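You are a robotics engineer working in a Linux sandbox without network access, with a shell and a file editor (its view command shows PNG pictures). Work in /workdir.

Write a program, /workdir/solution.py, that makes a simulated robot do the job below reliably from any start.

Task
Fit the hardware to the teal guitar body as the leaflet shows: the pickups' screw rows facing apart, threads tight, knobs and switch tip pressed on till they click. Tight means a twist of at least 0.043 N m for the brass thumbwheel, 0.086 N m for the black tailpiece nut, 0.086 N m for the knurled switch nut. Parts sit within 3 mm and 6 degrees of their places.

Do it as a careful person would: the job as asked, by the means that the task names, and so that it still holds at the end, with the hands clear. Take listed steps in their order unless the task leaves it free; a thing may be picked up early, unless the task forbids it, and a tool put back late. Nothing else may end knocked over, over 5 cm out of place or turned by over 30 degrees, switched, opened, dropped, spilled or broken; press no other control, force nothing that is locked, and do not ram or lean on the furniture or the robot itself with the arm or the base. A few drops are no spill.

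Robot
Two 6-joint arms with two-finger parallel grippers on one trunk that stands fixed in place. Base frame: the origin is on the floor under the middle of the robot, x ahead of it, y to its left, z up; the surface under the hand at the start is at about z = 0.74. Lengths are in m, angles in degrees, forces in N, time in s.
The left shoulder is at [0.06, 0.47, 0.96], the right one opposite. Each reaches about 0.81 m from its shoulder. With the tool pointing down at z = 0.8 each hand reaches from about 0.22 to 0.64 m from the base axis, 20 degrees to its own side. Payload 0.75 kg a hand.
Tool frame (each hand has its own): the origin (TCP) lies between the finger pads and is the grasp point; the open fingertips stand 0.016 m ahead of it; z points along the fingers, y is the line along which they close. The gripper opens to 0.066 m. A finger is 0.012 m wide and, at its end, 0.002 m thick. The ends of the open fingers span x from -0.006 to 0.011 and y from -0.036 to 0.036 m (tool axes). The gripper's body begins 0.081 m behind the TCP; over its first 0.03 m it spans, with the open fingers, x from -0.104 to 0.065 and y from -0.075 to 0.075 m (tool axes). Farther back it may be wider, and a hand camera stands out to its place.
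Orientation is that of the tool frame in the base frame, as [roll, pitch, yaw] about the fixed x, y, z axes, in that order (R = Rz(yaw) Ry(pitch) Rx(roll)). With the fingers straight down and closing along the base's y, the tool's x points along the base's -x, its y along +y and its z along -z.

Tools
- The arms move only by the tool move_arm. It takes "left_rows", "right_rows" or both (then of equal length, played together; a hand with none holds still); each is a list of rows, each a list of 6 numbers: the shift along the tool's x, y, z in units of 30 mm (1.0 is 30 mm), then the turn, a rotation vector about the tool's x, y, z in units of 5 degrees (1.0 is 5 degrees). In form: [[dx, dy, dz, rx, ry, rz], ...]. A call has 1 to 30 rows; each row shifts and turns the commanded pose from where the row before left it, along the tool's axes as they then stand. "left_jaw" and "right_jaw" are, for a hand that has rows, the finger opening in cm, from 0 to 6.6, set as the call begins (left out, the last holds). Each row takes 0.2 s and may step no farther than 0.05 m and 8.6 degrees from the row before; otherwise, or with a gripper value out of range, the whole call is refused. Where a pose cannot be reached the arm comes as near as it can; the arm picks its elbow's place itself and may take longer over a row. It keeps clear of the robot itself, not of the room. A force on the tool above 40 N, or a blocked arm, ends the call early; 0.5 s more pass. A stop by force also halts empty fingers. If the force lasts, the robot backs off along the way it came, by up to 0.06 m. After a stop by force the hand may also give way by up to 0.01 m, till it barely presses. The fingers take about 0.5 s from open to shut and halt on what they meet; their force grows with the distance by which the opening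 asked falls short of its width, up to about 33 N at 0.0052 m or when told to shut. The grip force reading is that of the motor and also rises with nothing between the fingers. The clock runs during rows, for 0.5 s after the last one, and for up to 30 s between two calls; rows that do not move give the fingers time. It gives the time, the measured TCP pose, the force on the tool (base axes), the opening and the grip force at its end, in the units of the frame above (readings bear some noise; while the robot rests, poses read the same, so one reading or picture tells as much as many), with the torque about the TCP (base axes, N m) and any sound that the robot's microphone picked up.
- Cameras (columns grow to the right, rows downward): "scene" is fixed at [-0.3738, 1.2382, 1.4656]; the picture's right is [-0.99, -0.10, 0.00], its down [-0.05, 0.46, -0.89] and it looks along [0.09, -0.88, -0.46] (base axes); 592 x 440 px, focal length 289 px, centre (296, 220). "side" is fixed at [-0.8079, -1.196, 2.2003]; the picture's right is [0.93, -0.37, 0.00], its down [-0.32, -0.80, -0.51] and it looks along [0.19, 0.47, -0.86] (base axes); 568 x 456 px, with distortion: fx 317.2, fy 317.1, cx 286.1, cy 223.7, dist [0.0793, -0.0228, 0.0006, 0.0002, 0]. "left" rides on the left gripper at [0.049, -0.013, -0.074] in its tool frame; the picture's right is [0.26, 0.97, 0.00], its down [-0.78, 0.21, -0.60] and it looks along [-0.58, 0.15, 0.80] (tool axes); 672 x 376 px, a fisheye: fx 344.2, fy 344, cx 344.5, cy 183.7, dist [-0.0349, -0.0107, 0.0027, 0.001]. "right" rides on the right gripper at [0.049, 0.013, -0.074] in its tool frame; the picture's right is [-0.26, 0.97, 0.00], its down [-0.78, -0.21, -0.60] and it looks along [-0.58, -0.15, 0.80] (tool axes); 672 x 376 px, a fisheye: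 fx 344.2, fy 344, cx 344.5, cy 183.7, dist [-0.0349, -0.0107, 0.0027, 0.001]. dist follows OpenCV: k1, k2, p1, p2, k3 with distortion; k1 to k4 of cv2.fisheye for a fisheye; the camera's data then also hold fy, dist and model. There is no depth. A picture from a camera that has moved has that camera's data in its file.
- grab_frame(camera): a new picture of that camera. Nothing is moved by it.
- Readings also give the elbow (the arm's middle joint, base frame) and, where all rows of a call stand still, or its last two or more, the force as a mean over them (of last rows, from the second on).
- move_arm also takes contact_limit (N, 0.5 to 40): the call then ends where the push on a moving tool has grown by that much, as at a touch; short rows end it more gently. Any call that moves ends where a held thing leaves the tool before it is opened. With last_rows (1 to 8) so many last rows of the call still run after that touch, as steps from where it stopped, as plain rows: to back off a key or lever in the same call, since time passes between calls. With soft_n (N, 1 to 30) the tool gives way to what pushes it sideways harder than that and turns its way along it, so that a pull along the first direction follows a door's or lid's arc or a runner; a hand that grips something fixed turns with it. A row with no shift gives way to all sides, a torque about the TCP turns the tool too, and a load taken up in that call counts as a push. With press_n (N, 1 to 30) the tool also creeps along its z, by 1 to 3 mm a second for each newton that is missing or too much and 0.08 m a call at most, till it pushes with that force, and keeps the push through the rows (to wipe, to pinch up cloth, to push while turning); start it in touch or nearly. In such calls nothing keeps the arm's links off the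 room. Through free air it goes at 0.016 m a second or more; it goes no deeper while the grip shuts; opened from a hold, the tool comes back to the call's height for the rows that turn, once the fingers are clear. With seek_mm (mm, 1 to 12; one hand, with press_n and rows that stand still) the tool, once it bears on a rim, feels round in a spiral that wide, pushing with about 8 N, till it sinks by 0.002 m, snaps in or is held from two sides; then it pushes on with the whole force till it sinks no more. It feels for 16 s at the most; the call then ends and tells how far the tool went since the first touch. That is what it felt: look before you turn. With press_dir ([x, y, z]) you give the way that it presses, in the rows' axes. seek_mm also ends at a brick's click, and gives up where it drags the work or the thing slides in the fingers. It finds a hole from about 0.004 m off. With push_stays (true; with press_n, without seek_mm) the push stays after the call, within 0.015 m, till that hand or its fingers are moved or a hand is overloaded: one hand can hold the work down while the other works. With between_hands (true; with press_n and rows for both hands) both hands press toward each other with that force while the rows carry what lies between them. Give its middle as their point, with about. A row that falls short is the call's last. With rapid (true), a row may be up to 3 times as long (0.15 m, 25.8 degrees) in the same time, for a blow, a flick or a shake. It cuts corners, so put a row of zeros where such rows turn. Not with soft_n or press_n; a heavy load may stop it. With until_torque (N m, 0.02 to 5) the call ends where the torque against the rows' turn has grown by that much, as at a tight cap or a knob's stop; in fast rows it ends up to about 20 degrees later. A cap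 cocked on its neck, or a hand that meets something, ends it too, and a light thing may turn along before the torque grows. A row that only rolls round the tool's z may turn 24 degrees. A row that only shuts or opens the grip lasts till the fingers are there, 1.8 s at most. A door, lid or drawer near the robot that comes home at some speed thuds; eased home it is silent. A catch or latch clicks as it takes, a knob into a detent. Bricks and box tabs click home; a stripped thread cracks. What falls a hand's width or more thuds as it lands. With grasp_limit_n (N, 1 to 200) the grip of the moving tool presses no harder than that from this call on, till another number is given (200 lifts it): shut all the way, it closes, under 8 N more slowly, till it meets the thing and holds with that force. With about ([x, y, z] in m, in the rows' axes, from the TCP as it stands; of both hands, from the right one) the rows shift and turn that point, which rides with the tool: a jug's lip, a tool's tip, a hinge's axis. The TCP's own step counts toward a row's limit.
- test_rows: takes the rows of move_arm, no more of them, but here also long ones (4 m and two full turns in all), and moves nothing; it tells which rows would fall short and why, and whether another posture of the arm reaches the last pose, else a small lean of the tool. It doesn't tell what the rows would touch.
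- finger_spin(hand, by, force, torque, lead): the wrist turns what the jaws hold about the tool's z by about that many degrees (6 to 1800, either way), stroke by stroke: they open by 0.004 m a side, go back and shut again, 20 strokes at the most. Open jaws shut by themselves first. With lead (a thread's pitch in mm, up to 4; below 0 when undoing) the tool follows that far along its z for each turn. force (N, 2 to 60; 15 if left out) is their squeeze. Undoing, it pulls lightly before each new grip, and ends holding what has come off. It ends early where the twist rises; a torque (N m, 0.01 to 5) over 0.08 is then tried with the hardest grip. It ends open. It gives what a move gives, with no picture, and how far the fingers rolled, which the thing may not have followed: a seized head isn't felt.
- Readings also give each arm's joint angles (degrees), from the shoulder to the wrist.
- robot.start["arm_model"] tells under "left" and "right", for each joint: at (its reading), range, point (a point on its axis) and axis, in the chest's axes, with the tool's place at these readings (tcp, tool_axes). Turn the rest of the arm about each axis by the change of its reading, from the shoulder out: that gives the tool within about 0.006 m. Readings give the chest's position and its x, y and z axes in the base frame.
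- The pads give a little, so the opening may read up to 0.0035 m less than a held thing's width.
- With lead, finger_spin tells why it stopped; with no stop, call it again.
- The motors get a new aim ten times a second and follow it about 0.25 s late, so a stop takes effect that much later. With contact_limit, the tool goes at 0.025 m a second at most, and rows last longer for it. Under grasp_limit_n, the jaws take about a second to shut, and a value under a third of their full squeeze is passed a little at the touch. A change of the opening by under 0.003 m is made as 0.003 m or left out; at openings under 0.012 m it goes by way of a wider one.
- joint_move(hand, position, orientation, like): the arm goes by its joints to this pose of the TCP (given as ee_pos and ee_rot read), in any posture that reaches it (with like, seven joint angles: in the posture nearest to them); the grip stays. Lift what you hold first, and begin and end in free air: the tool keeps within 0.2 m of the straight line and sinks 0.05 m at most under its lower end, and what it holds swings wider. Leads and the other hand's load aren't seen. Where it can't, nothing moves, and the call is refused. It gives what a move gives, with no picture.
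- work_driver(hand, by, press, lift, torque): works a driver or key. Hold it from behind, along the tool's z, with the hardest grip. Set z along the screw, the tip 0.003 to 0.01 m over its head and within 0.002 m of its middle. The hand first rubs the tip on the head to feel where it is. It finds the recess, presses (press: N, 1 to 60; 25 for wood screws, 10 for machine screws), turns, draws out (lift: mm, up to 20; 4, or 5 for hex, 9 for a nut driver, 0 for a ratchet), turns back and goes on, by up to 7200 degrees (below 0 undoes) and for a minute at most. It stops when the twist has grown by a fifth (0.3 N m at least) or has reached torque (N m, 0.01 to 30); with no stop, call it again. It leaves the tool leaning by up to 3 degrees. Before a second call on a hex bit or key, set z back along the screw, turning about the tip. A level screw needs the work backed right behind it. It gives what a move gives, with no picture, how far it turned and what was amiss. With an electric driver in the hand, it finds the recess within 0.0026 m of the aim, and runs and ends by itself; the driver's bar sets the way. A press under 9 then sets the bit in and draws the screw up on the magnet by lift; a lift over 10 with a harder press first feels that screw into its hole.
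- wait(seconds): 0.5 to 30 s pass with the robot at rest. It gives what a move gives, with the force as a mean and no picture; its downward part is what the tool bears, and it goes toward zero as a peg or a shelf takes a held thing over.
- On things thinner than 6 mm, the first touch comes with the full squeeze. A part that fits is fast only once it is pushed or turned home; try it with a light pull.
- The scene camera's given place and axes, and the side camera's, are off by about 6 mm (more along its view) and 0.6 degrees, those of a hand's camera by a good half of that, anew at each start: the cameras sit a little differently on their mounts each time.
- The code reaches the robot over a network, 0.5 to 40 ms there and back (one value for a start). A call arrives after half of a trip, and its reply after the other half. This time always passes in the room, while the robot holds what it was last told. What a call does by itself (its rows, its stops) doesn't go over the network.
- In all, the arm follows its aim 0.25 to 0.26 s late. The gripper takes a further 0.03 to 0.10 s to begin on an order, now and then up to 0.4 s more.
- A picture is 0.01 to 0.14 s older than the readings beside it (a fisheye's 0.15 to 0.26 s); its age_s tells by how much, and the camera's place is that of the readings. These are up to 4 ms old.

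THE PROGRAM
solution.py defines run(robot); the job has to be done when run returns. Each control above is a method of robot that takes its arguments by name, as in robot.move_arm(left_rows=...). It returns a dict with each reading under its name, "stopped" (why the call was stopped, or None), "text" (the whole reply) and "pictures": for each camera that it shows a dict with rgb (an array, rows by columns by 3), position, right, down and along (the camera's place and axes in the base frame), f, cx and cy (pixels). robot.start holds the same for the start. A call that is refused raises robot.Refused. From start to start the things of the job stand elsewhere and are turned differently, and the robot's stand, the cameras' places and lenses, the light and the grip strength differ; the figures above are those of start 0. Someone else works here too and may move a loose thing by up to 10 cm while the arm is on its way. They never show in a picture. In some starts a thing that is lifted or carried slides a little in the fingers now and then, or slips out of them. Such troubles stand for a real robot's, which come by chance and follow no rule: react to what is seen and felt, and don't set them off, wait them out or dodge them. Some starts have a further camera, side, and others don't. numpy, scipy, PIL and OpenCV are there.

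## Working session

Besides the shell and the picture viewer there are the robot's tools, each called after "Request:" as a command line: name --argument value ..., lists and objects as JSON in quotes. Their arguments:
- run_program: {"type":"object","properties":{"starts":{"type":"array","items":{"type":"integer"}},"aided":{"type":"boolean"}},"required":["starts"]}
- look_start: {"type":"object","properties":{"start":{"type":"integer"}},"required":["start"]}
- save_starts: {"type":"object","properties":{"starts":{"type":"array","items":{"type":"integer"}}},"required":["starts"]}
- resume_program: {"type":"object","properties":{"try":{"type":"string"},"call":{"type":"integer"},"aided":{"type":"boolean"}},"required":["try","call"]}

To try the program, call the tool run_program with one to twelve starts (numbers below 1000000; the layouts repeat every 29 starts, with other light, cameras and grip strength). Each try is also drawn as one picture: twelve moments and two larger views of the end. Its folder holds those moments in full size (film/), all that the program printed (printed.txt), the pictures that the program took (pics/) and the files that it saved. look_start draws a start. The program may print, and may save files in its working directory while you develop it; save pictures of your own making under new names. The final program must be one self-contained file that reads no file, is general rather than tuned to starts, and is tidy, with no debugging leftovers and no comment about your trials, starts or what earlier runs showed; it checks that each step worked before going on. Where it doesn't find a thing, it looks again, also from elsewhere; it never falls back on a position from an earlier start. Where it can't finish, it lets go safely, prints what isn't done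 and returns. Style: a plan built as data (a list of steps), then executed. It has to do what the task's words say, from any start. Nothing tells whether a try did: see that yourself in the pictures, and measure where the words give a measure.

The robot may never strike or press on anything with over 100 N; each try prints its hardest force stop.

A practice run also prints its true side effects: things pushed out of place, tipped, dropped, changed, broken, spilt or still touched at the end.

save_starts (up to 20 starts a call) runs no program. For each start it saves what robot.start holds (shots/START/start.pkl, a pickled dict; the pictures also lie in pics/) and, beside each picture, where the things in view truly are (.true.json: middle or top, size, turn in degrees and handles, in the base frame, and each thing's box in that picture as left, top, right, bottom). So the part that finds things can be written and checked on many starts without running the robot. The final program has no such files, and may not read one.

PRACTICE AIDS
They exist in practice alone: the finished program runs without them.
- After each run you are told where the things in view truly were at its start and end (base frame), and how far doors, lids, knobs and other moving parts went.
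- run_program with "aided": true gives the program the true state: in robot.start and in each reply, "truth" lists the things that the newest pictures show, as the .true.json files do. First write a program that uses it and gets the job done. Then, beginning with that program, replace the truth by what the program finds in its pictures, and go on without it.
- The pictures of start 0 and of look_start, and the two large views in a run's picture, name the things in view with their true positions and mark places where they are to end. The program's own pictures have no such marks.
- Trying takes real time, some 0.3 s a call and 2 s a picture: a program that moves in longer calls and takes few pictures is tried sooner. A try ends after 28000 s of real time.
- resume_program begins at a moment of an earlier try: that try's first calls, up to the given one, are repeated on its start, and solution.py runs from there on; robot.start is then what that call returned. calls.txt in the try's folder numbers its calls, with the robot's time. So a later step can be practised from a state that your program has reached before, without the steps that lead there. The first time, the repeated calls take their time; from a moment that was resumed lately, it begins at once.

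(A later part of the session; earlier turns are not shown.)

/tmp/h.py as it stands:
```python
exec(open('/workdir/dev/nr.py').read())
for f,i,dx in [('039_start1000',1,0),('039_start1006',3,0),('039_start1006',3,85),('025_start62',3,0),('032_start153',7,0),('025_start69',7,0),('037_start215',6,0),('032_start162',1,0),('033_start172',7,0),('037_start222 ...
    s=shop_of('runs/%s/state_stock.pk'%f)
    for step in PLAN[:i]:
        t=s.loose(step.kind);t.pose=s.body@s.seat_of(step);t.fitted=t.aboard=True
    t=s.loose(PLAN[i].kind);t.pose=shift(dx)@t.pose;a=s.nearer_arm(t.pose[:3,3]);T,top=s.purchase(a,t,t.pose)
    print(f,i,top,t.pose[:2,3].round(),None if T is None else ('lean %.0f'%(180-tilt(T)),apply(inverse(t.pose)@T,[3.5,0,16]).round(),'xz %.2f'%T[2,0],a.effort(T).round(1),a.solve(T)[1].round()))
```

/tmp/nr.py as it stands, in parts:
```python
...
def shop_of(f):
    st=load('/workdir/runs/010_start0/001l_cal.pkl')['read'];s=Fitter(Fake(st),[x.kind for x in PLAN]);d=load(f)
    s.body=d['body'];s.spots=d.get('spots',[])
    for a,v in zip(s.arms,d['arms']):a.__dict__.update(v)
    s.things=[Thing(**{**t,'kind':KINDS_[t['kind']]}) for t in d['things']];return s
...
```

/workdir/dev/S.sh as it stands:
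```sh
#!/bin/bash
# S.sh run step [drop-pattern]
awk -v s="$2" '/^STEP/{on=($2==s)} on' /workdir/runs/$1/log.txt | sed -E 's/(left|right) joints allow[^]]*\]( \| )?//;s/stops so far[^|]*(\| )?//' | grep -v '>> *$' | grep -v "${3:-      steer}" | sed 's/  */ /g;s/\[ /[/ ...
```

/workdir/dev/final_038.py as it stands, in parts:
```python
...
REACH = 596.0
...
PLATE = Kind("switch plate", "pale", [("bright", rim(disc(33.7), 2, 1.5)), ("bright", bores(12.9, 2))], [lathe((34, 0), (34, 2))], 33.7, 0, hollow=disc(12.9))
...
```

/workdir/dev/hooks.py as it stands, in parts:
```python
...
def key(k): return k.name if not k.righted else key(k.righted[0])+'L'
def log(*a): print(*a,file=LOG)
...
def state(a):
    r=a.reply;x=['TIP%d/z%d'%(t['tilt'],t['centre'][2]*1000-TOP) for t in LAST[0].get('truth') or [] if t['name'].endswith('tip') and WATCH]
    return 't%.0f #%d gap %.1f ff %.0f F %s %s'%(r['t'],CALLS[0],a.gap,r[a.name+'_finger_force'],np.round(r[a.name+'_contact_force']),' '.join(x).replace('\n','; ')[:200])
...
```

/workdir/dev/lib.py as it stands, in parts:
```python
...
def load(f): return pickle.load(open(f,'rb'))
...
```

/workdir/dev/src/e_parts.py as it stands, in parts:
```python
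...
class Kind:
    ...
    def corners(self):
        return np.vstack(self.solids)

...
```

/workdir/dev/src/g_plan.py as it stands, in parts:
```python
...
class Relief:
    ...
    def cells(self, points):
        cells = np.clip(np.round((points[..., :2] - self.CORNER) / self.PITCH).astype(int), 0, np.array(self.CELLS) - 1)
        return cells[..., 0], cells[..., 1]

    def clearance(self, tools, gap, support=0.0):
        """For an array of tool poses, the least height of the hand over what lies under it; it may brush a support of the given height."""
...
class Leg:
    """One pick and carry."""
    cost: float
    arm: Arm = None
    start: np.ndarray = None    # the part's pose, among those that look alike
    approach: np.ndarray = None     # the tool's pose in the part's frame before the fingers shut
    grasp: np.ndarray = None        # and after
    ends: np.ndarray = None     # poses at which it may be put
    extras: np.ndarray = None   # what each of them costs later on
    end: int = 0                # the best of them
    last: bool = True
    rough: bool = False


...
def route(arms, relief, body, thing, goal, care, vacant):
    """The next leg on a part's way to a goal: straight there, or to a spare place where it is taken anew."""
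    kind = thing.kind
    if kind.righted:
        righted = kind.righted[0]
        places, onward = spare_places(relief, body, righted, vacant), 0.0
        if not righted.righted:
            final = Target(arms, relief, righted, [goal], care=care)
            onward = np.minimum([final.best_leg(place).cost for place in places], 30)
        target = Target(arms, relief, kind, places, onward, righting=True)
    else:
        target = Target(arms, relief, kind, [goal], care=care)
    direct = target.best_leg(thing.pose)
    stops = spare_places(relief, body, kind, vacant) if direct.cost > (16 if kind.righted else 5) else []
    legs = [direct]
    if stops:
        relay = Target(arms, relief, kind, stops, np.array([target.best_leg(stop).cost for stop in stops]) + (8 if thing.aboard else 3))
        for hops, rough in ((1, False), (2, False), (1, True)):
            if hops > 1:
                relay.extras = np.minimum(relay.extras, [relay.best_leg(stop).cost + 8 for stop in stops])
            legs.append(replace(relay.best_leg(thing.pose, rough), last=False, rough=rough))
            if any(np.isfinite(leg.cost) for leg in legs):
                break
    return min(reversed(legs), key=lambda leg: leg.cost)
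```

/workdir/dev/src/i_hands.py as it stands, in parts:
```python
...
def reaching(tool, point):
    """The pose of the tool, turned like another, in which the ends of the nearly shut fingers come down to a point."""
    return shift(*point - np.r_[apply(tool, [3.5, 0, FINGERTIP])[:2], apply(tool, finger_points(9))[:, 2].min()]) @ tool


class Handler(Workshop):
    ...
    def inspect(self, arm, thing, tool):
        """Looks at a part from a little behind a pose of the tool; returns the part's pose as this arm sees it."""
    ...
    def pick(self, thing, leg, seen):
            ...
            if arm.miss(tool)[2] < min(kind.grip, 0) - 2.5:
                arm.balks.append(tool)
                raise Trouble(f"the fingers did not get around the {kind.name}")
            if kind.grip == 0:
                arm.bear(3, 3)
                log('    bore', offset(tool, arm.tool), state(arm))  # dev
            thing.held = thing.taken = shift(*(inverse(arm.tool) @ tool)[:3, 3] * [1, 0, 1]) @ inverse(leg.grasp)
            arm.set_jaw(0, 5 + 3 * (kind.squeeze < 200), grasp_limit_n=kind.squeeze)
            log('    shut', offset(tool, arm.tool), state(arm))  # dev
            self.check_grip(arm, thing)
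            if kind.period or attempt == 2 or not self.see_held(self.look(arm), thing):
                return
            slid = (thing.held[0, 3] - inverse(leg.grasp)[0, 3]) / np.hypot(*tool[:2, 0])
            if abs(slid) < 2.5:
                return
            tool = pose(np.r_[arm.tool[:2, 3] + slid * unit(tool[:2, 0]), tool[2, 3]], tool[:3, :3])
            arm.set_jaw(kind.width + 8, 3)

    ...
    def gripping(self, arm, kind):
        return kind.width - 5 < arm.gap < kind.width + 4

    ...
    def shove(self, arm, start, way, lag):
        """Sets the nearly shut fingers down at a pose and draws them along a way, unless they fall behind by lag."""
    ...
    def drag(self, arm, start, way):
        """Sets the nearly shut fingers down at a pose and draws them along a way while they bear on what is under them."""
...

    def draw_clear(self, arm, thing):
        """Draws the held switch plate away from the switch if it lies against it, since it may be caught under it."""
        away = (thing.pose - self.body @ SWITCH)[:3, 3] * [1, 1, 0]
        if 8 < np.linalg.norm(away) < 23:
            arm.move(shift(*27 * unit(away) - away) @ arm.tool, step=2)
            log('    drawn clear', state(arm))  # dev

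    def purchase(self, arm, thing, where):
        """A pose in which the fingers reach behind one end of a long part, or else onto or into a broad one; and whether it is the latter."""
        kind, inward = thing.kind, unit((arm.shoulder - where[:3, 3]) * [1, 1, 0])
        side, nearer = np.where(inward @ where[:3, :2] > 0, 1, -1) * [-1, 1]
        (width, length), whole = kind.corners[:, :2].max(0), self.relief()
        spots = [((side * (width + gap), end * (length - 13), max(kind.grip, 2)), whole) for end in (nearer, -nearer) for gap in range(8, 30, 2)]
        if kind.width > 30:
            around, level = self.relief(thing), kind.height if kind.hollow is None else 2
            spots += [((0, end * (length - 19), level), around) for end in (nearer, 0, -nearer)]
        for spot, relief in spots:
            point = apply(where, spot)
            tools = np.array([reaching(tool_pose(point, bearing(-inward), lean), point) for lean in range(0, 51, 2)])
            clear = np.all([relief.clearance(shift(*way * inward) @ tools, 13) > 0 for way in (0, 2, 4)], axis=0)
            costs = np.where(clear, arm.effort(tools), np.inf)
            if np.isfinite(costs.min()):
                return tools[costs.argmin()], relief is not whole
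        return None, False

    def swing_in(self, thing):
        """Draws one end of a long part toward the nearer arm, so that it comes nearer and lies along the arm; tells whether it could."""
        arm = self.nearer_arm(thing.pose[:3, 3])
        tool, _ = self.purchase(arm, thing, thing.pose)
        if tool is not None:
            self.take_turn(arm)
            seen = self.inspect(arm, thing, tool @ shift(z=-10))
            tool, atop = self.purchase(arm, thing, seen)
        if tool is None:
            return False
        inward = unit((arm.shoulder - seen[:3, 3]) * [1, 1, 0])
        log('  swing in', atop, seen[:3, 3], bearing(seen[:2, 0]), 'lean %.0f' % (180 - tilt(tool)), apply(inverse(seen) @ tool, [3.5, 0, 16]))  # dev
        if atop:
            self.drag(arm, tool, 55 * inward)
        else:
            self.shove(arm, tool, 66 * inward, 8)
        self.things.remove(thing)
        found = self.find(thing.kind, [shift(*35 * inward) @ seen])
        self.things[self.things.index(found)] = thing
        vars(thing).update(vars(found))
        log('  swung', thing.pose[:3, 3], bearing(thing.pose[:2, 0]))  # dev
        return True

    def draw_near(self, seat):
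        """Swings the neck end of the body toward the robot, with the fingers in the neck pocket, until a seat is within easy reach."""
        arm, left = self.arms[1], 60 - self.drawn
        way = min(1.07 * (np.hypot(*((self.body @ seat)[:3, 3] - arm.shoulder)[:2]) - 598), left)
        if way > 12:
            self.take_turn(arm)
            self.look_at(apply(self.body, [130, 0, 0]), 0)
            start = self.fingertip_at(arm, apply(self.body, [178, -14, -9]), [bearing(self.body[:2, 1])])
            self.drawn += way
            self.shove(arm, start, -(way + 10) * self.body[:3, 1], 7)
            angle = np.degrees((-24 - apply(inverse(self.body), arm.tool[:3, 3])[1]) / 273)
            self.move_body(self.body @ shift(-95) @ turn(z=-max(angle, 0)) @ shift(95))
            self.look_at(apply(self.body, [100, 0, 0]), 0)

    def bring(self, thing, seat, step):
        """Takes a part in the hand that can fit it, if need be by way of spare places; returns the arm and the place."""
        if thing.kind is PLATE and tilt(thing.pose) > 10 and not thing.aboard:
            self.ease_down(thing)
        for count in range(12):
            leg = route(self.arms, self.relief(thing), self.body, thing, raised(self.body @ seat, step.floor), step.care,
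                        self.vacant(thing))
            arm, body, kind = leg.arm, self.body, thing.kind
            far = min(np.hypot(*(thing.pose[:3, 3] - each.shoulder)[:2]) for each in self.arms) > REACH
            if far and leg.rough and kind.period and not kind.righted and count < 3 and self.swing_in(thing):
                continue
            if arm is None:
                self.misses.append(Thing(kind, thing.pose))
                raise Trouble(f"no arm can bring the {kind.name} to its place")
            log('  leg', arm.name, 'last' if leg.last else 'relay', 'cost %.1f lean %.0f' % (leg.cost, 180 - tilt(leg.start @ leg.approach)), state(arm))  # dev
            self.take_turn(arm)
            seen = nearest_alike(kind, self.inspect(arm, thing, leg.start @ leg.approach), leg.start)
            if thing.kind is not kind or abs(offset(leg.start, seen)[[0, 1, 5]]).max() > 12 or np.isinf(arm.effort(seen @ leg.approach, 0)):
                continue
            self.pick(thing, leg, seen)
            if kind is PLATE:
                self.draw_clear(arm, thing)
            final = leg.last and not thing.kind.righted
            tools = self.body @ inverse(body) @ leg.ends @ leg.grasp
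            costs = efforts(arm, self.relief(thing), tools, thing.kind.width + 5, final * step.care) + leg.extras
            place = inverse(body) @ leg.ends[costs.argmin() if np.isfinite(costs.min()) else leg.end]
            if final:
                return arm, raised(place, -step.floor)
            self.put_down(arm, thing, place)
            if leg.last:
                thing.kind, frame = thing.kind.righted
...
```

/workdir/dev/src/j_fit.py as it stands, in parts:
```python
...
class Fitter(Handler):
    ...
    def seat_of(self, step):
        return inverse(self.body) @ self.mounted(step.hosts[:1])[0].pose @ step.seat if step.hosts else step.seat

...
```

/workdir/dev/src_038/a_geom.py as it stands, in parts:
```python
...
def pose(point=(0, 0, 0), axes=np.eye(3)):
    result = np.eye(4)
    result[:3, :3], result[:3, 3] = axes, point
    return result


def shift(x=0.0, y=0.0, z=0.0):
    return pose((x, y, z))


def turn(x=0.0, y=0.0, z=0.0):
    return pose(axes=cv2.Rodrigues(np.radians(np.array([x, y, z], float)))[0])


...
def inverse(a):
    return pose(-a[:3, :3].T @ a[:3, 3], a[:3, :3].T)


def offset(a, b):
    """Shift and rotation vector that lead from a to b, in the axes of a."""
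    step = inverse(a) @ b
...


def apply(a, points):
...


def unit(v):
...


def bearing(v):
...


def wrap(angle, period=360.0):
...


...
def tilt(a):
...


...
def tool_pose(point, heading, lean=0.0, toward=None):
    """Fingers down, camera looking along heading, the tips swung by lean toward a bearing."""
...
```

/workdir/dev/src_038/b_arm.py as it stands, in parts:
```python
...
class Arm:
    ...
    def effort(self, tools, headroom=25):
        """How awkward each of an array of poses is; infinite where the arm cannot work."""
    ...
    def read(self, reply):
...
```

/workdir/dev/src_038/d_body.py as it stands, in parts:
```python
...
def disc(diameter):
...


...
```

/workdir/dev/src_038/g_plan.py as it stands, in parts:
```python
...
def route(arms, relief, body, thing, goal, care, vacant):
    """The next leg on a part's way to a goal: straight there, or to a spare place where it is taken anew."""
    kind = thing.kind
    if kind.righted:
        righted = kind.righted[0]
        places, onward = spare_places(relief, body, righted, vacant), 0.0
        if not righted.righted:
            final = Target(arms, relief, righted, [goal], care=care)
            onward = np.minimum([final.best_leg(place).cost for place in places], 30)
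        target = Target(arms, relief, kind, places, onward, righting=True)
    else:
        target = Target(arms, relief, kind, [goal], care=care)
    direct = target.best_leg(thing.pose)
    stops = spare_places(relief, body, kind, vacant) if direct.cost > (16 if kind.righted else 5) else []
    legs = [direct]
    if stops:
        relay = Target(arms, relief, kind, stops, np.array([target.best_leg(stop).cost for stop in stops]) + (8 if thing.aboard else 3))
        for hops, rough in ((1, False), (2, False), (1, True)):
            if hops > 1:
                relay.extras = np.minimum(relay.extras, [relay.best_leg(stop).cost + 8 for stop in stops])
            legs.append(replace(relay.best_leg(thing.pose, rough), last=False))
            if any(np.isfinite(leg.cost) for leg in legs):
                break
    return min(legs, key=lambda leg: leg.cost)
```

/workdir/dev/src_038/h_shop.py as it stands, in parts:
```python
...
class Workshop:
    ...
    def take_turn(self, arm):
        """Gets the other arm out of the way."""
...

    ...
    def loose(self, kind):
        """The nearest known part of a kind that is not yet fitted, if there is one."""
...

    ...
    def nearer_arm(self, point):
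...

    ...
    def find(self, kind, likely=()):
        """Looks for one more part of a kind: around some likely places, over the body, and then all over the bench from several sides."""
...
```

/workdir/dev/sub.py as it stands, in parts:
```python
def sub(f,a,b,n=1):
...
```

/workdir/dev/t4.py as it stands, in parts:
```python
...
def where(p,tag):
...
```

```bash
cd /workdir && python3 - <<'P'
s=open('dev/src/i_hands.py').read()
a=s.index('    def purchase(self');b=s.index('    def draw_near(self')
s=s[:a]+'''    def purchase(self, arm, thing, where):
        """A pose in which the fingers reach behind one end of a long part, or else onto or into a broad one; and whether it is the latter."""
        kind, inward = thing.kind, unit((arm.shoulder - where[:3, 3]) * [1, 1, 0])
        side, nearer = np.where(inward @ where[:3, :2] > 0, 1, -1) * [-1, 1]
        (width, length), whole, around = kind.corners[:, :2].max(0), self.relief(), self.relief(thing)
        behind = [((side * (width + gap), end * (length - 13), max(kind.grip, 2)), whole) for end in (nearer, -nearer) for gap in range(8, 30, 2)]
        atop = [((side * x, end * (length - 19), kind.height if kind.hollow is None else 2), around) for x in (0, 8 - width) for end in (nearer, 0, -nearer)]
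        for spot, relief in behind * (kind.period > 0) + atop * (kind.width > 30):
            point = apply(where, spot)
            tools = np.array([reaching(tool_pose(point, bearing(-inward), lean), point) for lean in range(0, 51, 2)])
            clear = np.all([relief.clearance(shift(*way * inward) @ tools, 13) > 0 for way in (0, 2, 4)], axis=0)
            costs = np.where(clear, arm.effort(tools), np.inf)
            if np.isfinite(costs.min()):
                return tools[costs.argmin()], relief is around
        return None, False

    def freest_way(self, arm, thing):
        """The direction, roughly toward an arm, in which the least is in a part's way."""
        relief, inward = self.relief(thing), bearing(arm.shoulder - thing.pose[:3, 3])
        ground = apply(thing.pose, np.mgrid[-1:1:5j, -1:1:11j, 0:1].reshape(3, -1).T * thing.kind.corners.max(0))
        ways = [turn(z=inward + angle)[:3, 0] for angle in (0, 15, -15, 30, -30)]
        return min(ways, key=lambda way: sum((relief.bulk[relief.cells(ground + far * way)] > TABLE).sum() for far in (20, 40, 60)))

    def draw_in(self, thing):
        """Draws a far part toward the nearer arm, a long one by its end so that it also turns; tells whether the fingers could get at it."""
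        arm = self.nearer_arm(thing.pose[:3, 3])
        tool, _ = self.purchase(arm, thing, thing.pose)
        if tool is not None:
            self.take_turn(arm)
            tool, atop = self.purchase(arm, thing, self.inspect(arm, thing, tool @ shift(z=-10)))
        if tool is None:
            return False
        way = self.freest_way(arm, thing)
        log('  swing in', atop, thing.pose[:3, 3], bearing(thing.pose[:2, 0]), 'lean %.0f' % (180 - tilt(tool)), 'way', way)  # dev
        if atop:
            self.drag(arm, tool, 55 * way)
        else:
            self.shove(arm, tool, 66 * way, 8)
        self.things.remove(thing)
        found = self.find(thing.kind, [shift(*45 * way) @ thing.pose])
        self.things[self.things.index(found)] = thing
        vars(thing).update(vars(found))
        log('  swung', thing.pose[:3, 3], bearing(thing.pose[:2, 0]))  # dev
        return True

    def too_far(self, thing, leg):
        """Whether a long or flat part on the table had better be drawn nearer than be taken as a leg has it."""
        distance = min(np.hypot(*(thing.pose[:3, 3] - arm.shoulder)[:2]) for arm in self.arms)
        if thing.kind is PLATE:
            return distance > REACH + 85
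        return distance > REACH and leg.rough and leg.cost > 15 and thing.kind.period and not thing.kind.righted

'''+s[b:]
a=s.index('            far = min(');b=s.index('                continue\n',a)
s=s[:a]+'            if count < 3 and self.too_far(thing, leg) and self.draw_in(thing):\n'+s[b:]
s=s.replace('''            log('    shut', offset(tool, arm.tool), state(arm))  # dev
''','''            log('    shut', offset(tool, arm.tool), state(arm))  # dev
            if not self.gripping(arm, kind):
                arm.balks.append(tool)
''')
open('dev/src/i_hands.py','w').write(s)
P
PYTHONPATH=dev:$PYTHONPATH python3 - <<'P'
from sub import sub
sub('e','33.7, 0, hollow=disc(12.9))','33.7, 0,\n             hollow=disc(12.9), squeeze=14)')
sub('b','poses that the tool failed to get to','poses that the tool failed to get to, or to grip in')
P
cat >> /tmp/h.py <<'P'
    print('   way',wrap(bearing(s.freest_way(a,t))-bearing(a.shoulder-t.pose[:3,3])))
import pickle
s=shop_of('runs/039_start1002/state_17.pk');d=load('runs/039_start1002/state_17.pk')
for step in PLAN[:17]:
    t=s.loose(step.kind);t.pose=s.body@s.seat_of(step);t.fitted=t.aboard=True;t.kind=step.kind
p=[t for t in s.things if t.kind is PLATE][0];p.fitted=False;p.pose=shift(511,-87,TOP)
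d['things']=[{**t.__dict__,'kind':key(t.kind)} for t in s.things];pickle.dump(d,open('runs/039_start1002/state_pinned.pk','wb'));print(s.body)
s=shop_of('runs/042_start226/state_stock.pk');t=s.loose(PLATE)
for xy in ((778,-350),(800,-400),(740,-330)):
    t.pose=shift(*xy,TABLE);T,top=s.purchase(s.arms[1],t,t.pose);print(xy,top,None if T is None else (180-tilt(T),apply(inverse(t.pose)@T,[3.5,0,16])))
P
PYTHONPATH=dev:$PYTHONPATH python3 /tmp/h.py; dev/go.sh "{1002:[17,18,19]}" 039_start1002/state_pinned.pk; tail -3 runs/038_start1002/calls.txt
```

```text
039_start1000 1 True [752. 330.] ('lean 38', array([ 0., 16., 27.]), 'xz -0.62', np.float64(4.2), np.float64(580.0))
   way 0.0
039_start1006 3 False [721. 336.] ('lean 38', array([39., 28.,  5.]), 'xz -0.62', np.float64(4.2), np.float64(581.0))
   way -15.0
039_start1006 3 False [806. 336.] None
   way 0.0
025_start62 3 True [669. 289.] ('lean 22', array([-0., 22.,  4.]), 'xz -0.37', np.float64(1.2), np.float64(540.0))
   way 0.0
032_start153 7 False [738. 350.] ('lean 46', array([-30., -37.,   6.]), 'xz -0.72', np.float64(5.7), np.float64(577.0))
   way 0.0
025_start69 7 False [748. 368.] ('lean 44', array([34., 38.,  6.]), 'xz -0.69', np.float64(5.4), np.float64(579.0))
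   way 0.0
037_start215 6 False [689. 337.] ('lean 22', array([-23.,  31.,   5.]), 'xz -0.37', np.float64(1.9), np.float64(581.0))
   way 0.0
032_start162 1 False [678. 384.] ('lean 24', array([-35., -22.,  17.]), 'xz -0.41', np.float64(1.6), np.float64(573.0))
   way 15.0
033_start172 7 False [696. 198.] ('lean 42', array([-36., -38.,   6.]), 'xz -0.67', np.float64(4.9), np.float64(578.0))
   way 0.0
037_start222 6 False [696. 365.] ('lean 20', array([-19.,  31.,   5.]), 'xz -0.34', np.float64(3.0), np.float64(593.0))
   way 2.842170943040401e-14
037_start210 7 False [728. 436.] ('lean 32', array([28., 37.,  6.]), 'xz -0.53', np.float64(2.8), np.float64(575.0))
   way 0.0
[[ -0.1    0.99   0.   424.66]
 [ -0.99  -0.1    0.    80.25]
 [  0.     0.     1.   787.  ]
 [  0.     0.     0.     1.  ]]
(778, -350) True (np.float64(46.00000000000003), array([0.  , 2.  , 5.45]))
(800, -400) False None
(740, -330) True (np.float64(34.00000000000003), array([0.  , 2.  , 4.68]))
1406 2347.5 s move_arm
1407 2348.6 s move_arm
1408 2352.1 s move_arm
```

Request:
resume_program --try "038_start1002" --call 1408 --aided true

```text
start 1002: the program ran to its end; ended at 3056 s after 393 calls; force stops 0; side effects: none; picture: runs/043_start1002/film.png
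truly, at the start (base frame, m): teal guitar body middle [0.447, 0.077, 0.776], turned -90.0 degrees; covered pickup middle [0.388, 0.415, 0.752], turned -82.0 degrees; cream pickup ring middle [0.678, 0.454, 0.744], turned -115.0 degrees; covered pickup middle [0.31, 0.432, 0.752], turned -177.0 degrees; cream pickup ring middle [0.538, 0.375, 0.744], turned 142.0 degrees; six-saddle bridge middle [0.508, 0.472, 0.747], turned -83.0 degrees; chrome tailpiece middle [0.712, 0.355, 0.747], turned 72.0 degrees; cream control panel middle [0.346, -0.241, 0.756], turned -84.0 degrees; output jack middle [0.661, -0.273, 0.753], turned 162.0 degrees; round switch plate middle [0.63, -0.351, 0.741], turned -83.0 degrees; black pickguard middle [0.573, -0.227, 0.749], turned -90.0 degrees; brass thumbwheel middle [0.493, -0.373, 0.744], turned -61.0 degrees; black tailpiece nut middle [0.496, -0.3, 0.747], turned 102.0 degrees; brass thumbwheel middle [0.441, -0.194, 0.744], turned 117.0 degrees; black tailpiece nut middle [0.636, -0.146, 0.747], turned -48.0 degrees; chrome dome knob middle [0.439, -0.32, 0.75], turned 72.0 degrees
truly, at the end (base frame, m): teal guitar body middle [0.422, 0.072, 0.776], turned -98.0 degrees; covered pickup middle [0.411, -0.012, 0.787], turned -98.0 degrees; cream pickup ring middle [0.412, -0.011, 0.791], turned -98.0 degrees; covered pickup middle [0.425, 0.081, 0.787], turned 82.0 degrees; chrome tailpiece middle [0.438, 0.182, 0.796], turned 81.0 degrees; cream control panel middle [0.331, 0.172, 0.787], turned -90.0 degrees; output jack middle [0.416, 0.246, 0.784], turned -148.0 degrees; round switch plate middle [0.51, -0.085, 0.788], turned -62.0 degrees; black pickguard middle [0.33, -0.004, 0.795], turned -98.0 degrees; chrome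 dome knob middle [0.331, 0.229, 0.802], turned 40.0 degrees; chrome dome knob middle [0.331, 0.191, 0.802], turned -101.0 degrees; knurled switch nut middle [0.413, -0.247, 0.743], turned 32.0 degrees; amber switch tip middle [0.484, -0.179, 0.746], turned -171.0 degrees; black machine head middle [0.331, -0.514, 0.763], turned -86.0 degrees; black machine head middle [0.331, -0.572, 0.763], turned -93.0 degrees; black machine head middle [0.331, -0.626, 0.763], turned -88.0 degrees
ay: stopped in row 4 (right hand): the held thing left the tool; the commanded pose is now the measured one
switch plate: the switch plate is not in the fingers
switch plate: the switch plate is not in the fingers
switch plate: the switch plate is not in the fingers
switch plate: the switch plate is not in the fingers
switch plate: the switch plate is not in the fingers
switch plate: the switch plate is not in the fingers
switch plate: the switch plate is not in the fingers
switch plate: the switch plate is not in the fingers
switch plate: the switch plate is not in the fingers
switch plate: the switch plate is not in the fingers
switch plate: the switch plate is not in the fingers
switch plate: the switch plate is not in the fingers
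switch plate: the switch plate is not in the fingers
switch plate: the switch plate is not in the fingers
switch plate: the switch plate is not in the fingers
switch plate: the switch plate is not where it was
switch plate: the switch plate is not in the fingers
switch plate: the switch plate is not in the fingers
switch nut: list index out of range
switch nut: list index out of range
switch nut: list index out of range
switch nut: list index out of range
switch nut: list index out of range
switch nut: list index out of range
switch nut: list index out of range
switch nut: list index out of range
switch nut: list index out of range
switch nut: list index out of range
switch nut: list index out of range
switch nut: list index out of range
switch nut: list index out of range
switch nut: list index out of range
switch nut: list index out of range
switch nut: list index out of range
switch nut: list index out of range
switch nut: list index out of range
switch nut: list index out of range
switch nut: list index out of range
switch tip: list index out of range
switch tip: list index out of range
switch tip: list index out of range
switch tip: list index out of range
switch tip: list index out of range
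switch tip: list index out of range
switch tip: list index out of range
switch tip: list index out of range
switch tip: list index out of range
switch tip: list index out of range
switch tip: list index out of range
switch tip: list index out of range
switch tip: list index out of range
switch tip: list index out of range
switch tip: list index out of range
switch tip: list index out of range
switch tip: list index out of range
switch tip: list index out of range
switch tip: list index out of range
switch tip: list index out of range
```

```bash
cd /workdir; ls -la --time-style=full-iso runs/043_start1002/*.pkl | sed -n '1p;$p'; dev/S.sh 043_start1002 17 'steer\|body \[\|host' | cut -c1-150 | head -90
```

```text
-rw-r--r-- 1 agent agent 762993 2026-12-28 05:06:35.957864831 +0000 runs/043_start1002/043r.pkl
-rw-r--r-- 1 agent agent 762997 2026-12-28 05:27:18.820419978 +0000 runs/043_start1002/121l.pkl
STEP 17 switch plate t2353
 leg right last cost 1.7 lean 6 t2354 #137 gap 9.9 ff 0 F [10. 4. -3.] 
 inspect p43 switch plate [3.7 6. 0.8 0. -0.1 0.] 95/103
 at [0.69 0.05 -0.18 0.14 -0.39 -0.03] t2363 #142 gap 49.9 ff 0 F [6. 5. 2.] 
 bore [0.71 -0.13 0.22 0.13 -0.5 -0.12] t2364 #143 gap 49.9 ff 0 F [-10. -8. 10.] 
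 shut [0.78 -0.97 0.21 -0.07 -0.4 -0.13] t2368 #144 gap 31.6 ff 13 F [-6. -6. 14.] 
 in hand p44 switch plate [0.7 -0. -0. 0.1 -0.9 -0.] 60/85
 #146 >> stopped in row 6 (right hand): the held thing left the tool
 drawn clear t2372 #147 gap 0.0 ff 21 F [2. 2. 1.] 

TROUBLE the switch plate is not in the fingers t2374 #148 gap 0.0 ff 21 F [2. 2. 5.] 
 spot switch plate 0.67B 0.08B
 leg right last cost 1.2 lean 6 t2382 #155 gap 65.8 ff 0 F [-18. -15. -4.] 
 inspect p47 switch plate [-0.8 0.1 0.3 0. -0.1 0.] 95/103
 at [0.02 0.14 0.3 0.11 0.12 -0.5] t2391 #160 gap 48.4 ff 0 F [9. 9. 2.] 
 bore [0.26 -0.11 0.79 0.12 0.12 -0.39] t2392 #161 gap 48.4 ff 0 F [6. 4. 11.] 
 shut [0.7 -0.61 0.74 0.09 0.31 -0.8] t2396 #162 gap 31.6 ff 12 F [-7. -6. 11.] 
 in hand p48 switch plate [-0.8 0.1 0. 0. -1.6 -0.] 61/83
 drawn clear t2398 #164 gap 31.0 ff 13 F [-24. -16. 4.] 
 #165 >> stopped in row 4 (right hand): the held thing left the tool

TROUBLE the right arm was stopped on its way: stopped in row 4 (right hand): the held thing left the tool
 spot switch plate 0.67B
 leg right last cost 1.2 lean 6 t2408 #172 gap 65.8 ff 0 F [-19. -17. -4.] 
 inspect p51 switch plate [-0.4 0.3 0.3 0. -0.1 0.] 98/103
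 at [-0.07 -0.81 0.45 -0.13 0.01 -0.01] t2418 #178 gap 51.0 ff 0 F [11. 9. 3.] 
 bore [0.13 -1.04 0.43 -0.03 -0.09 0.1] t2419 #179 gap 51.0 ff 0 F [15. 13. 15.] 
 shut [-0.46 -2.33 -0.81 -0.02 0.01 0.18] t2422 #180 gap 27.8 ff 12 F [-12. -10. 10.] 

TROUBLE the switch plate is not in the fingers t2422 #180 gap 27.8 ff 12 F [-12. -10. 10.] 
 relocated p54 switch plate [9. 12. -4. 5.3 2. -0.] 149/206
 leg right relay cost 14.5 lean 13 t2436 #189 gap 65.8 ff 0 F [4. 3. 4.] 
 inspect p55 switch plate [-0.1 -0.2 2.5 -0.2 -0.1 0.] 87/103
 at [-0.63 -0.04 0.13 -0.05 0.27 0.11] t2449 #193 gap 50.8 ff 0 F [3. 2. 6.] 
 bore [-3.3 -0.86 5.32 0.4 -0.02 0.35] t2450 #194 gap 50.8 ff 0 F [13. 9. 11.] 
 shut [-3.84 1.02 4.51 0.08 -0. 0.44] t2453 #195 gap 43.2 ff 13 F [-2. -3. 8.] 

TROUBLE the switch plate is not in the fingers t2453 #195 gap 43.2 ff 13 F [-2. -3. 8.] 
 relocated p58 switch plate [-15. -1.5 -3.2 -5. 2.8 -0.6] 153/206
 leg right relay cost 15.0 lean 20 t2468 #204 gap 66.1 ff 0 F [11. 9. -4.] 
 inspect p59 switch plate [-0.3 -0.8 0.2 0.2 -0. 0.] 83/103
 at [0.37 0.05 0.6 0.69 -0.47 -0.18] t2478 #209 gap 51.0 ff 0 F [-14. -8. 1.] 
 bore [1.63 0.16 2.72 0.49 -0.59 0.11] t2479 #210 gap 51.0 ff 0 F [16. 10. 14.] 
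 shut [1.95 -0.84 2.19 0.59 -0.79 0.09] t2482 #211 gap 42.9 ff 13 F [9. 5. 12.] 

TROUBLE the switch plate is not in the fingers t2482 #211 gap 42.9 ff 13 F [9. 5. 12.] 
 relocated p62 switch plate [15.2 1.3 -3.9 4.8 -3.4 0.1] 142/206
 leg right relay cost 15.2 lean 12 t2498 #220 gap 65.8 ff 0 F [23. 20. -2.] 
 inspect p63 switch plate [-0.3 0.2 3.3 -0.2 0.1 0.] 92/103
 at [0.34 0.04 -0.94 0.42 -0.36 0.28] t2516 #229 gap 51.0 ff 0 F [7. 6. 3.] 
 bore [-2.73 -0.42 5.58 0.76 -0.55 0.62] t2517 #230 gap 51.3 ff 1 F [-16. -12. 4.] 
 shut [-5.82 1.75 4.55 0.58 -0.57 1.71] t2520 #231 gap 43.8 ff 13 F [15. 10. 10.] 

TROUBLE the switch plate is not in the fingers t2520 #231 gap 43.8 ff 13 F [15. 10. 10.] 
 relocated p66 switch plate [-15.1 1.9 -4. -3.8 5.2 0.2] 139/206
 leg right relay cost 15.3 lean 12 t2534 #240 gap 65.8 ff 0 F [10. 9. -4.] 
 inspect p67 switch plate [-0.2 -0. 0.5 0.1 -0.1 0.] 86/103
 at [-0.18 -0.68 -0.24 -0.04 -0.28 0.12] t2545 #247 gap 51.0 ff 0 F [-18. -13. -0.] 
 bore [0.69 -0.51 2.37 -0.32 -0.08 0.23] t2546 #248 gap 50.8 ff 0 F [9. 5. 12.] 
 shut [3.11 -2.12 1.6 -0.26 -0.22 1.11] t2549 #249 gap 43.8 ff 13 F [10. 6. 12.] 

TROUBLE the switch plate is not in the fingers t2549 #249 gap 43.8 ff 13 F [10. 6. 12.] 
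 relocated p70 switch plate [15.2 -0.7 -4.2 5. -5.1 0.2] 150/206
 leg right relay cost 15.7 lean 11 t2565 #258 gap 65.8 ff 0 F [22. 20. -1.] 
 inspect p71 switch plate [-0.2 0.3 0.8 -0.1 0.1 0.] 89/103
 at [-0.4 0.04 -0.51 -0.44 -0.16 -0.22] t2575 #264 gap 51.0 ff 0 F [13. 10. -2.] 
 bore [0.75 0.76 0.73 -0.62 -0.06 -0.11] t2576 #265 gap 51.0 ff 0 F [-4. -6. 11.] 
 shut [1.35 -1.38 0.2 0.01 -0.38 0.09] t2583 #266 gap 43.5 ff 12 F [14. 10. 12.] 

TROUBLE the switch plate is not in the fingers t2583 #266 gap 43.5 ff 12 F [14. 10. 12.] 
 relocated p74 switch plate [14.7 -3.4 -3.4 0.7 -5.3 0.1] 137/206
 leg right relay cost 17.6 lean 23 t2599 #275 gap 66.1 ff 0 F [23. 20. -2.] 
 inspect p75 switch plate [0.3 -0.7 1.6 0.1 0.2 -0.] 91/103
 at [-0.28 -0.18 -0.23 -0.22 -0.07 0.14] t2611 #283 gap 51.0 ff 0 F [-13. -8. -0.] 
 bore [2.14 0.79 2.97 -0.63 0.13 0.35] t2612 #284 gap 50.8 ff 0 F [10. 6. 10.] 
 shut [4.37 -0.87 1.85 -0.54 0.2 1.09] t2615 #285 gap 43.2 ff 14 F [-12. -8. 6.] 

TROUBLE the switch plate is not in the fingers t2615 #285 gap 43.2 ff 14 F [-12. -8. 6.] 
 relocated p78 switch plate [15.6 -1.2 -3.9 4.5 -4.5 0.2] 145/206
 leg right relay cost 20.9 lean 29 t2632 #294 gap 66.1 ff 0 F [4. 3. 3.] 
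 inspect p79 switch plate [1. 1.3 3.2 -0.1 -0. 0.] 87/103
 at [0.5 0.36 0.44 -0.57 0.03 -0.46] t2642 #299 gap 49.6 ff 0 F [-6. -7. 2.] 
 bore [0.08 -0.1 1.69 -0.52 0.31 -0.18] t2643 #300 gap 49.6 ff 0 F [-1. -0. 11.] 
 #301 >> stopped in row 8 (right hand): the held thing left the tool
 shut [3.56 5.67 2.16 -1.9 0.6 -0.84] t2648 #302 gap 0.0 ff 8 F [-3. -4. 3.] 

TROUBLE the switch plate is not in the fingers t2648 #302 gap 0.0 ff 8 F [-3. -4. 3.] 
 relocated p82 switch plate [8.4 -13.1 -3.9 -0.9 -5.7 -0.] 148/206
 leg right relay cost 14.6 lean 14 t2665 #311 gap 66.1 ff 0 F [-14. -12. 1.] 
 inspect p83 switch plate [2.3 0.1 0.6 0. 0.1 -0.] 86/103
```

```bash
cd /workdir && python3 - <<'P'
s=open('dev/src/i_hands.py').read()
a=s.index('    def draw_clear(self');b=s.index('    def purchase(self')
s=s[:a]+s[b:]
s=s.replace('''            if kind is PLATE:
                self.draw_clear(arm, thing)
''','')
s=s.replace('''        if thing.kind is PLATE:
            return distance > REACH + 85
        return distance > REACH and leg.rough and leg.cost > 15 and thing.kind.period and not thing.kind.righted
''','''        if thing.aboard or thing.kind.righted:
            return False
        return distance > REACH + 85 if thing.kind is PLATE else distance > REACH and thing.kind.period and leg.cost > 15
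''')
open('dev/src/i_hands.py','w').write(s)
s=open('dev/src/g_plan.py').read()
s=s.replace("    rough: bool = False\n","").replace(", last=False, rough=rough))",", last=False))").replace("min(reversed(legs),","min(legs,")
open('dev/src/g_plan.py','w').write(s)
P
dev/final.sh; diff dev/final_038.py solution.py; cp solution.py dev/final_044.py; cp -r dev/src dev/src_044
```

```text
2058 lines; longest 163
leftovers ['log(rgb.max(2) + 20) / 1.2,', 'log(rgb.min(2) + 20) / 0.7,', 'log(sample(picture.rgb, grid) + 20), 2.0, axis=1, order=1), axis=2) * 9']
undefined set()
unused defs []
unused globals []
125c125
<         self.balks = []     # poses that the tool failed to get to
---
>         self.balks = []     # poses that the tool failed to get to, or to grip in
756a757
>     squeeze: float = 200.0  # the most that the fingers may press, N
820c821,822
< PLATE = Kind("switch plate", "pale", [("bright", rim(disc(33.7), 2, 1.5)), ("bright", bores(12.9, 2))], [lathe((34, 0), (34, 2))], 33.7, 0, hollow=disc(12.9))
---
> PLATE = Kind("switch plate", "pale", [("bright", rim(disc(33.7), 2, 1.5)), ("bright", bores(12.9, 2))], [lathe((34, 0), (34, 2))], 33.7, 0,
>              hollow=disc(12.9), squeeze=14)
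1464a1467,1471
> def reaching(tool, point):
>     """The pose of the tool, turned like another, in which the ends of the nearly shut fingers come down to a point."""
>     return shift(*point - np.r_[apply(tool, [3.5, 0, FINGERTIP])[:2], apply(tool, finger_points(9))[:, 2].min()]) @ tool
> 
> 
1498c1505
<                 arm.steer(arm.miss(tool) - 1.2 * UP)
---
>                 arm.bear(3, 3)
1500c1507,1509
<             arm.set_jaw(0, 5)
---
>             arm.set_jaw(0, 5 + 3 * (kind.squeeze < 200), grasp_limit_n=kind.squeeze)
>             if not self.gripping(arm, kind):
>                 arm.balks.append(tool)
1546a1556,1561
>     def guide(self, arm, thing, place, level, **margins):
>         """Steers a part to some level over a place, as long as it is still in the fingers."""
>         self.check_grip(arm, thing)
>         arm.settle(self.holding_at(thing, place, level), **margins)
>         self.check_grip(arm, thing)
> 
1563,1564c1578
<         arm.settle(self.holding_at(thing, place, -0.5), across=3, height=0.8, tries=3)
<         self.check_grip(arm, thing)
---
>         self.guide(arm, thing, place, -0.5, across=3, height=0.8, tries=3)
1579a1594,1602
>     def drag(self, arm, start, way):
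>         """Sets the nearly shut fingers down at a pose and draws them along a way while they bear on what is under them."""
>         arm.travel(arm.within_reach(raised(start, 20)), jaw=9)
>         arm.settle(start, across=1.5, height=1.0)
>         arm.bear(3)
>         arm.send([arm.shifted(share * way) for share in np.linspace(0, 1, 19)[1:]], free=False)
>         arm.bear(0, 2)
>         arm.move(arm.within_reach(raised(arm.tool, 20)), step=6)
> 
1583,1584c1606
<         tool = options[arm.effort(options).argmin()]
<         return shift(*point - np.r_[apply(tool, [3.5, 0, FINGERTIP])[:2], apply(tool, finger_points(9))[:, 2].min()]) @ tool
---
>         return reaching(options[arm.effort(options).argmin()], point)
1604a1627,1676
>     def purchase(self, arm, thing, where):
>         """A pose in which the fingers reach behind one end of a long part, or else onto or into a broad one; and whether it is the latter."""
>         kind, inward = thing.kind, unit((arm.shoulder - where[:3, 3]) * [1, 1, 0])
>         side, nearer = np.where(inward @ where[:3, :2] > 0, 1, -1) * [-1, 1]
>         (width, length), whole, around = kind.corners[:, :2].max(0), self.relief(), self.relief(thing)
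>         behind = [((side * (width + gap), end * (length - 13), max(kind.grip, 2)), whole) for end in (nearer, -nearer) for gap in range(8, 30, 2)]
>         atop = [((side * x, end * (length - 19), kind.height if kind.hollow is None else 2), around) for x in (0, 8 - width) for end in (nearer, 0, -nearer)]
>         for spot, relief in behind * (kind.period > 0) + atop * (kind.width > 30):
>             point = apply(where, spot)
>             tools = np.array([reaching(tool_pose(point, bearing(-inward), lean), point) for lean in range(0, 51, 2)])
>             clear = np.all([relief.clearance(shift(*way * inward) @ tools, 13) > 0 for way in (0, 2, 4)], axis=0)
>             costs = np.where(clear, arm.effort(tools), np.inf)
>             if np.isfinite(costs.min()):
>                 return tools[costs.argmin()], relief is around
>         return None, False
> 
>     def freest_way(self, arm, thing):
>         """The direction, roughly toward an arm, in which the least is in a part's way."""
>         relief, inward = self.relief(thing), bearing(arm.shoulder - thing.pose[:3, 3])
>         ground = apply(thing.pose, np.mgrid[-1:1:5j, -1:1:11j, 0:1].reshape(3, -1).T * thing.kind.corners.max(0))
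>         ways = [turn(z=inward + angle)[:3, 0] for angle in (0, 15, -15, 30, -30)]
>         return min(ways, key=lambda way: sum((relief.bulk[relief.cells(ground + far * way)] > TABLE).sum() for far in (20, 40, 60)))
> 
>     def draw_in(self, thing):
>         """Draws a far part toward the nearer arm, a long one by its end so that it also turns; tells whether the fingers could get at it."""
>         arm = self.nearer_arm(thing.pose[:3, 3])
>         tool, _ = self.purchase(arm, thing, thing.pose)
>         if tool is not None:
>             self.take_turn(arm)
>             tool, atop = self.purchase(arm, thing, self.inspect(arm, thing, tool @ shift(z=-10)))
>         if tool is None:
>             return False
>         way = self.freest_way(arm, thing)
>         if atop:
>             self.drag(arm, tool, 55 * way)
>         else:
>             self.shove(arm, tool, 66 * way, 8)
>         self.things.remove(thing)
>         found = self.find(thing.kind, [shift(*45 * way) @ thing.pose])
>         self.things[self.things.index(found)] = thing
>         vars(thing).update(vars(found))
>         return True
> 
>     def too_far(self, thing, leg):
>         """Whether a long or flat part on the table had better be drawn nearer than be taken as a leg has it."""
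>         distance = min(np.hypot(*(thing.pose[:3, 3] - arm.shoulder)[:2]) for arm in self.arms)
>         if thing.aboard or thing.kind.righted:
>             return False
>         return distance > REACH + 85 if thing.kind is PLATE else distance > REACH and thing.kind.period and leg.cost > 15
> 
1623c1695
<         for _ in range(10):
---
>         for count in range(12):
1626a1699,1700
>             if count < 3 and self.too_far(thing, leg) and self.draw_in(thing):
>                 continue
1681c1755
<             arm.settle(self.holding_at(thing, place, step.floor - 0.5), across=2.5, height=1.0, tries=3)
---
>             self.guide(arm, thing, place, step.floor - 0.5, across=2.5, height=1.0, tries=3)
1683d1756
<             self.check_grip(arm, thing)
1694c1767
<                 arm.settle(self.holding_at(thing, place, clear - 2), across=1.2, height=2, tries=3)
---
>                 self.guide(arm, thing, place, clear - 2, across=1.2, height=2, tries=3)
1696,1698c1769,1770
<             arm.settle(self.holding_at(thing, place, step.entry + 2), across=0.4, height=1.0, tries=6)
<             arm.settle(self.holding_at(thing, place, deep), across=1.5, height=1.0)
<             self.check_grip(arm, thing)
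---
>             self.guide(arm, thing, place, step.entry + 2, across=0.4, height=1.0, tries=6)
>             self.guide(arm, thing, place, deep, across=1.5, height=1.0)
1915c1987
<         for attempt in range(14):
---
>         for attempt in range(20):
```

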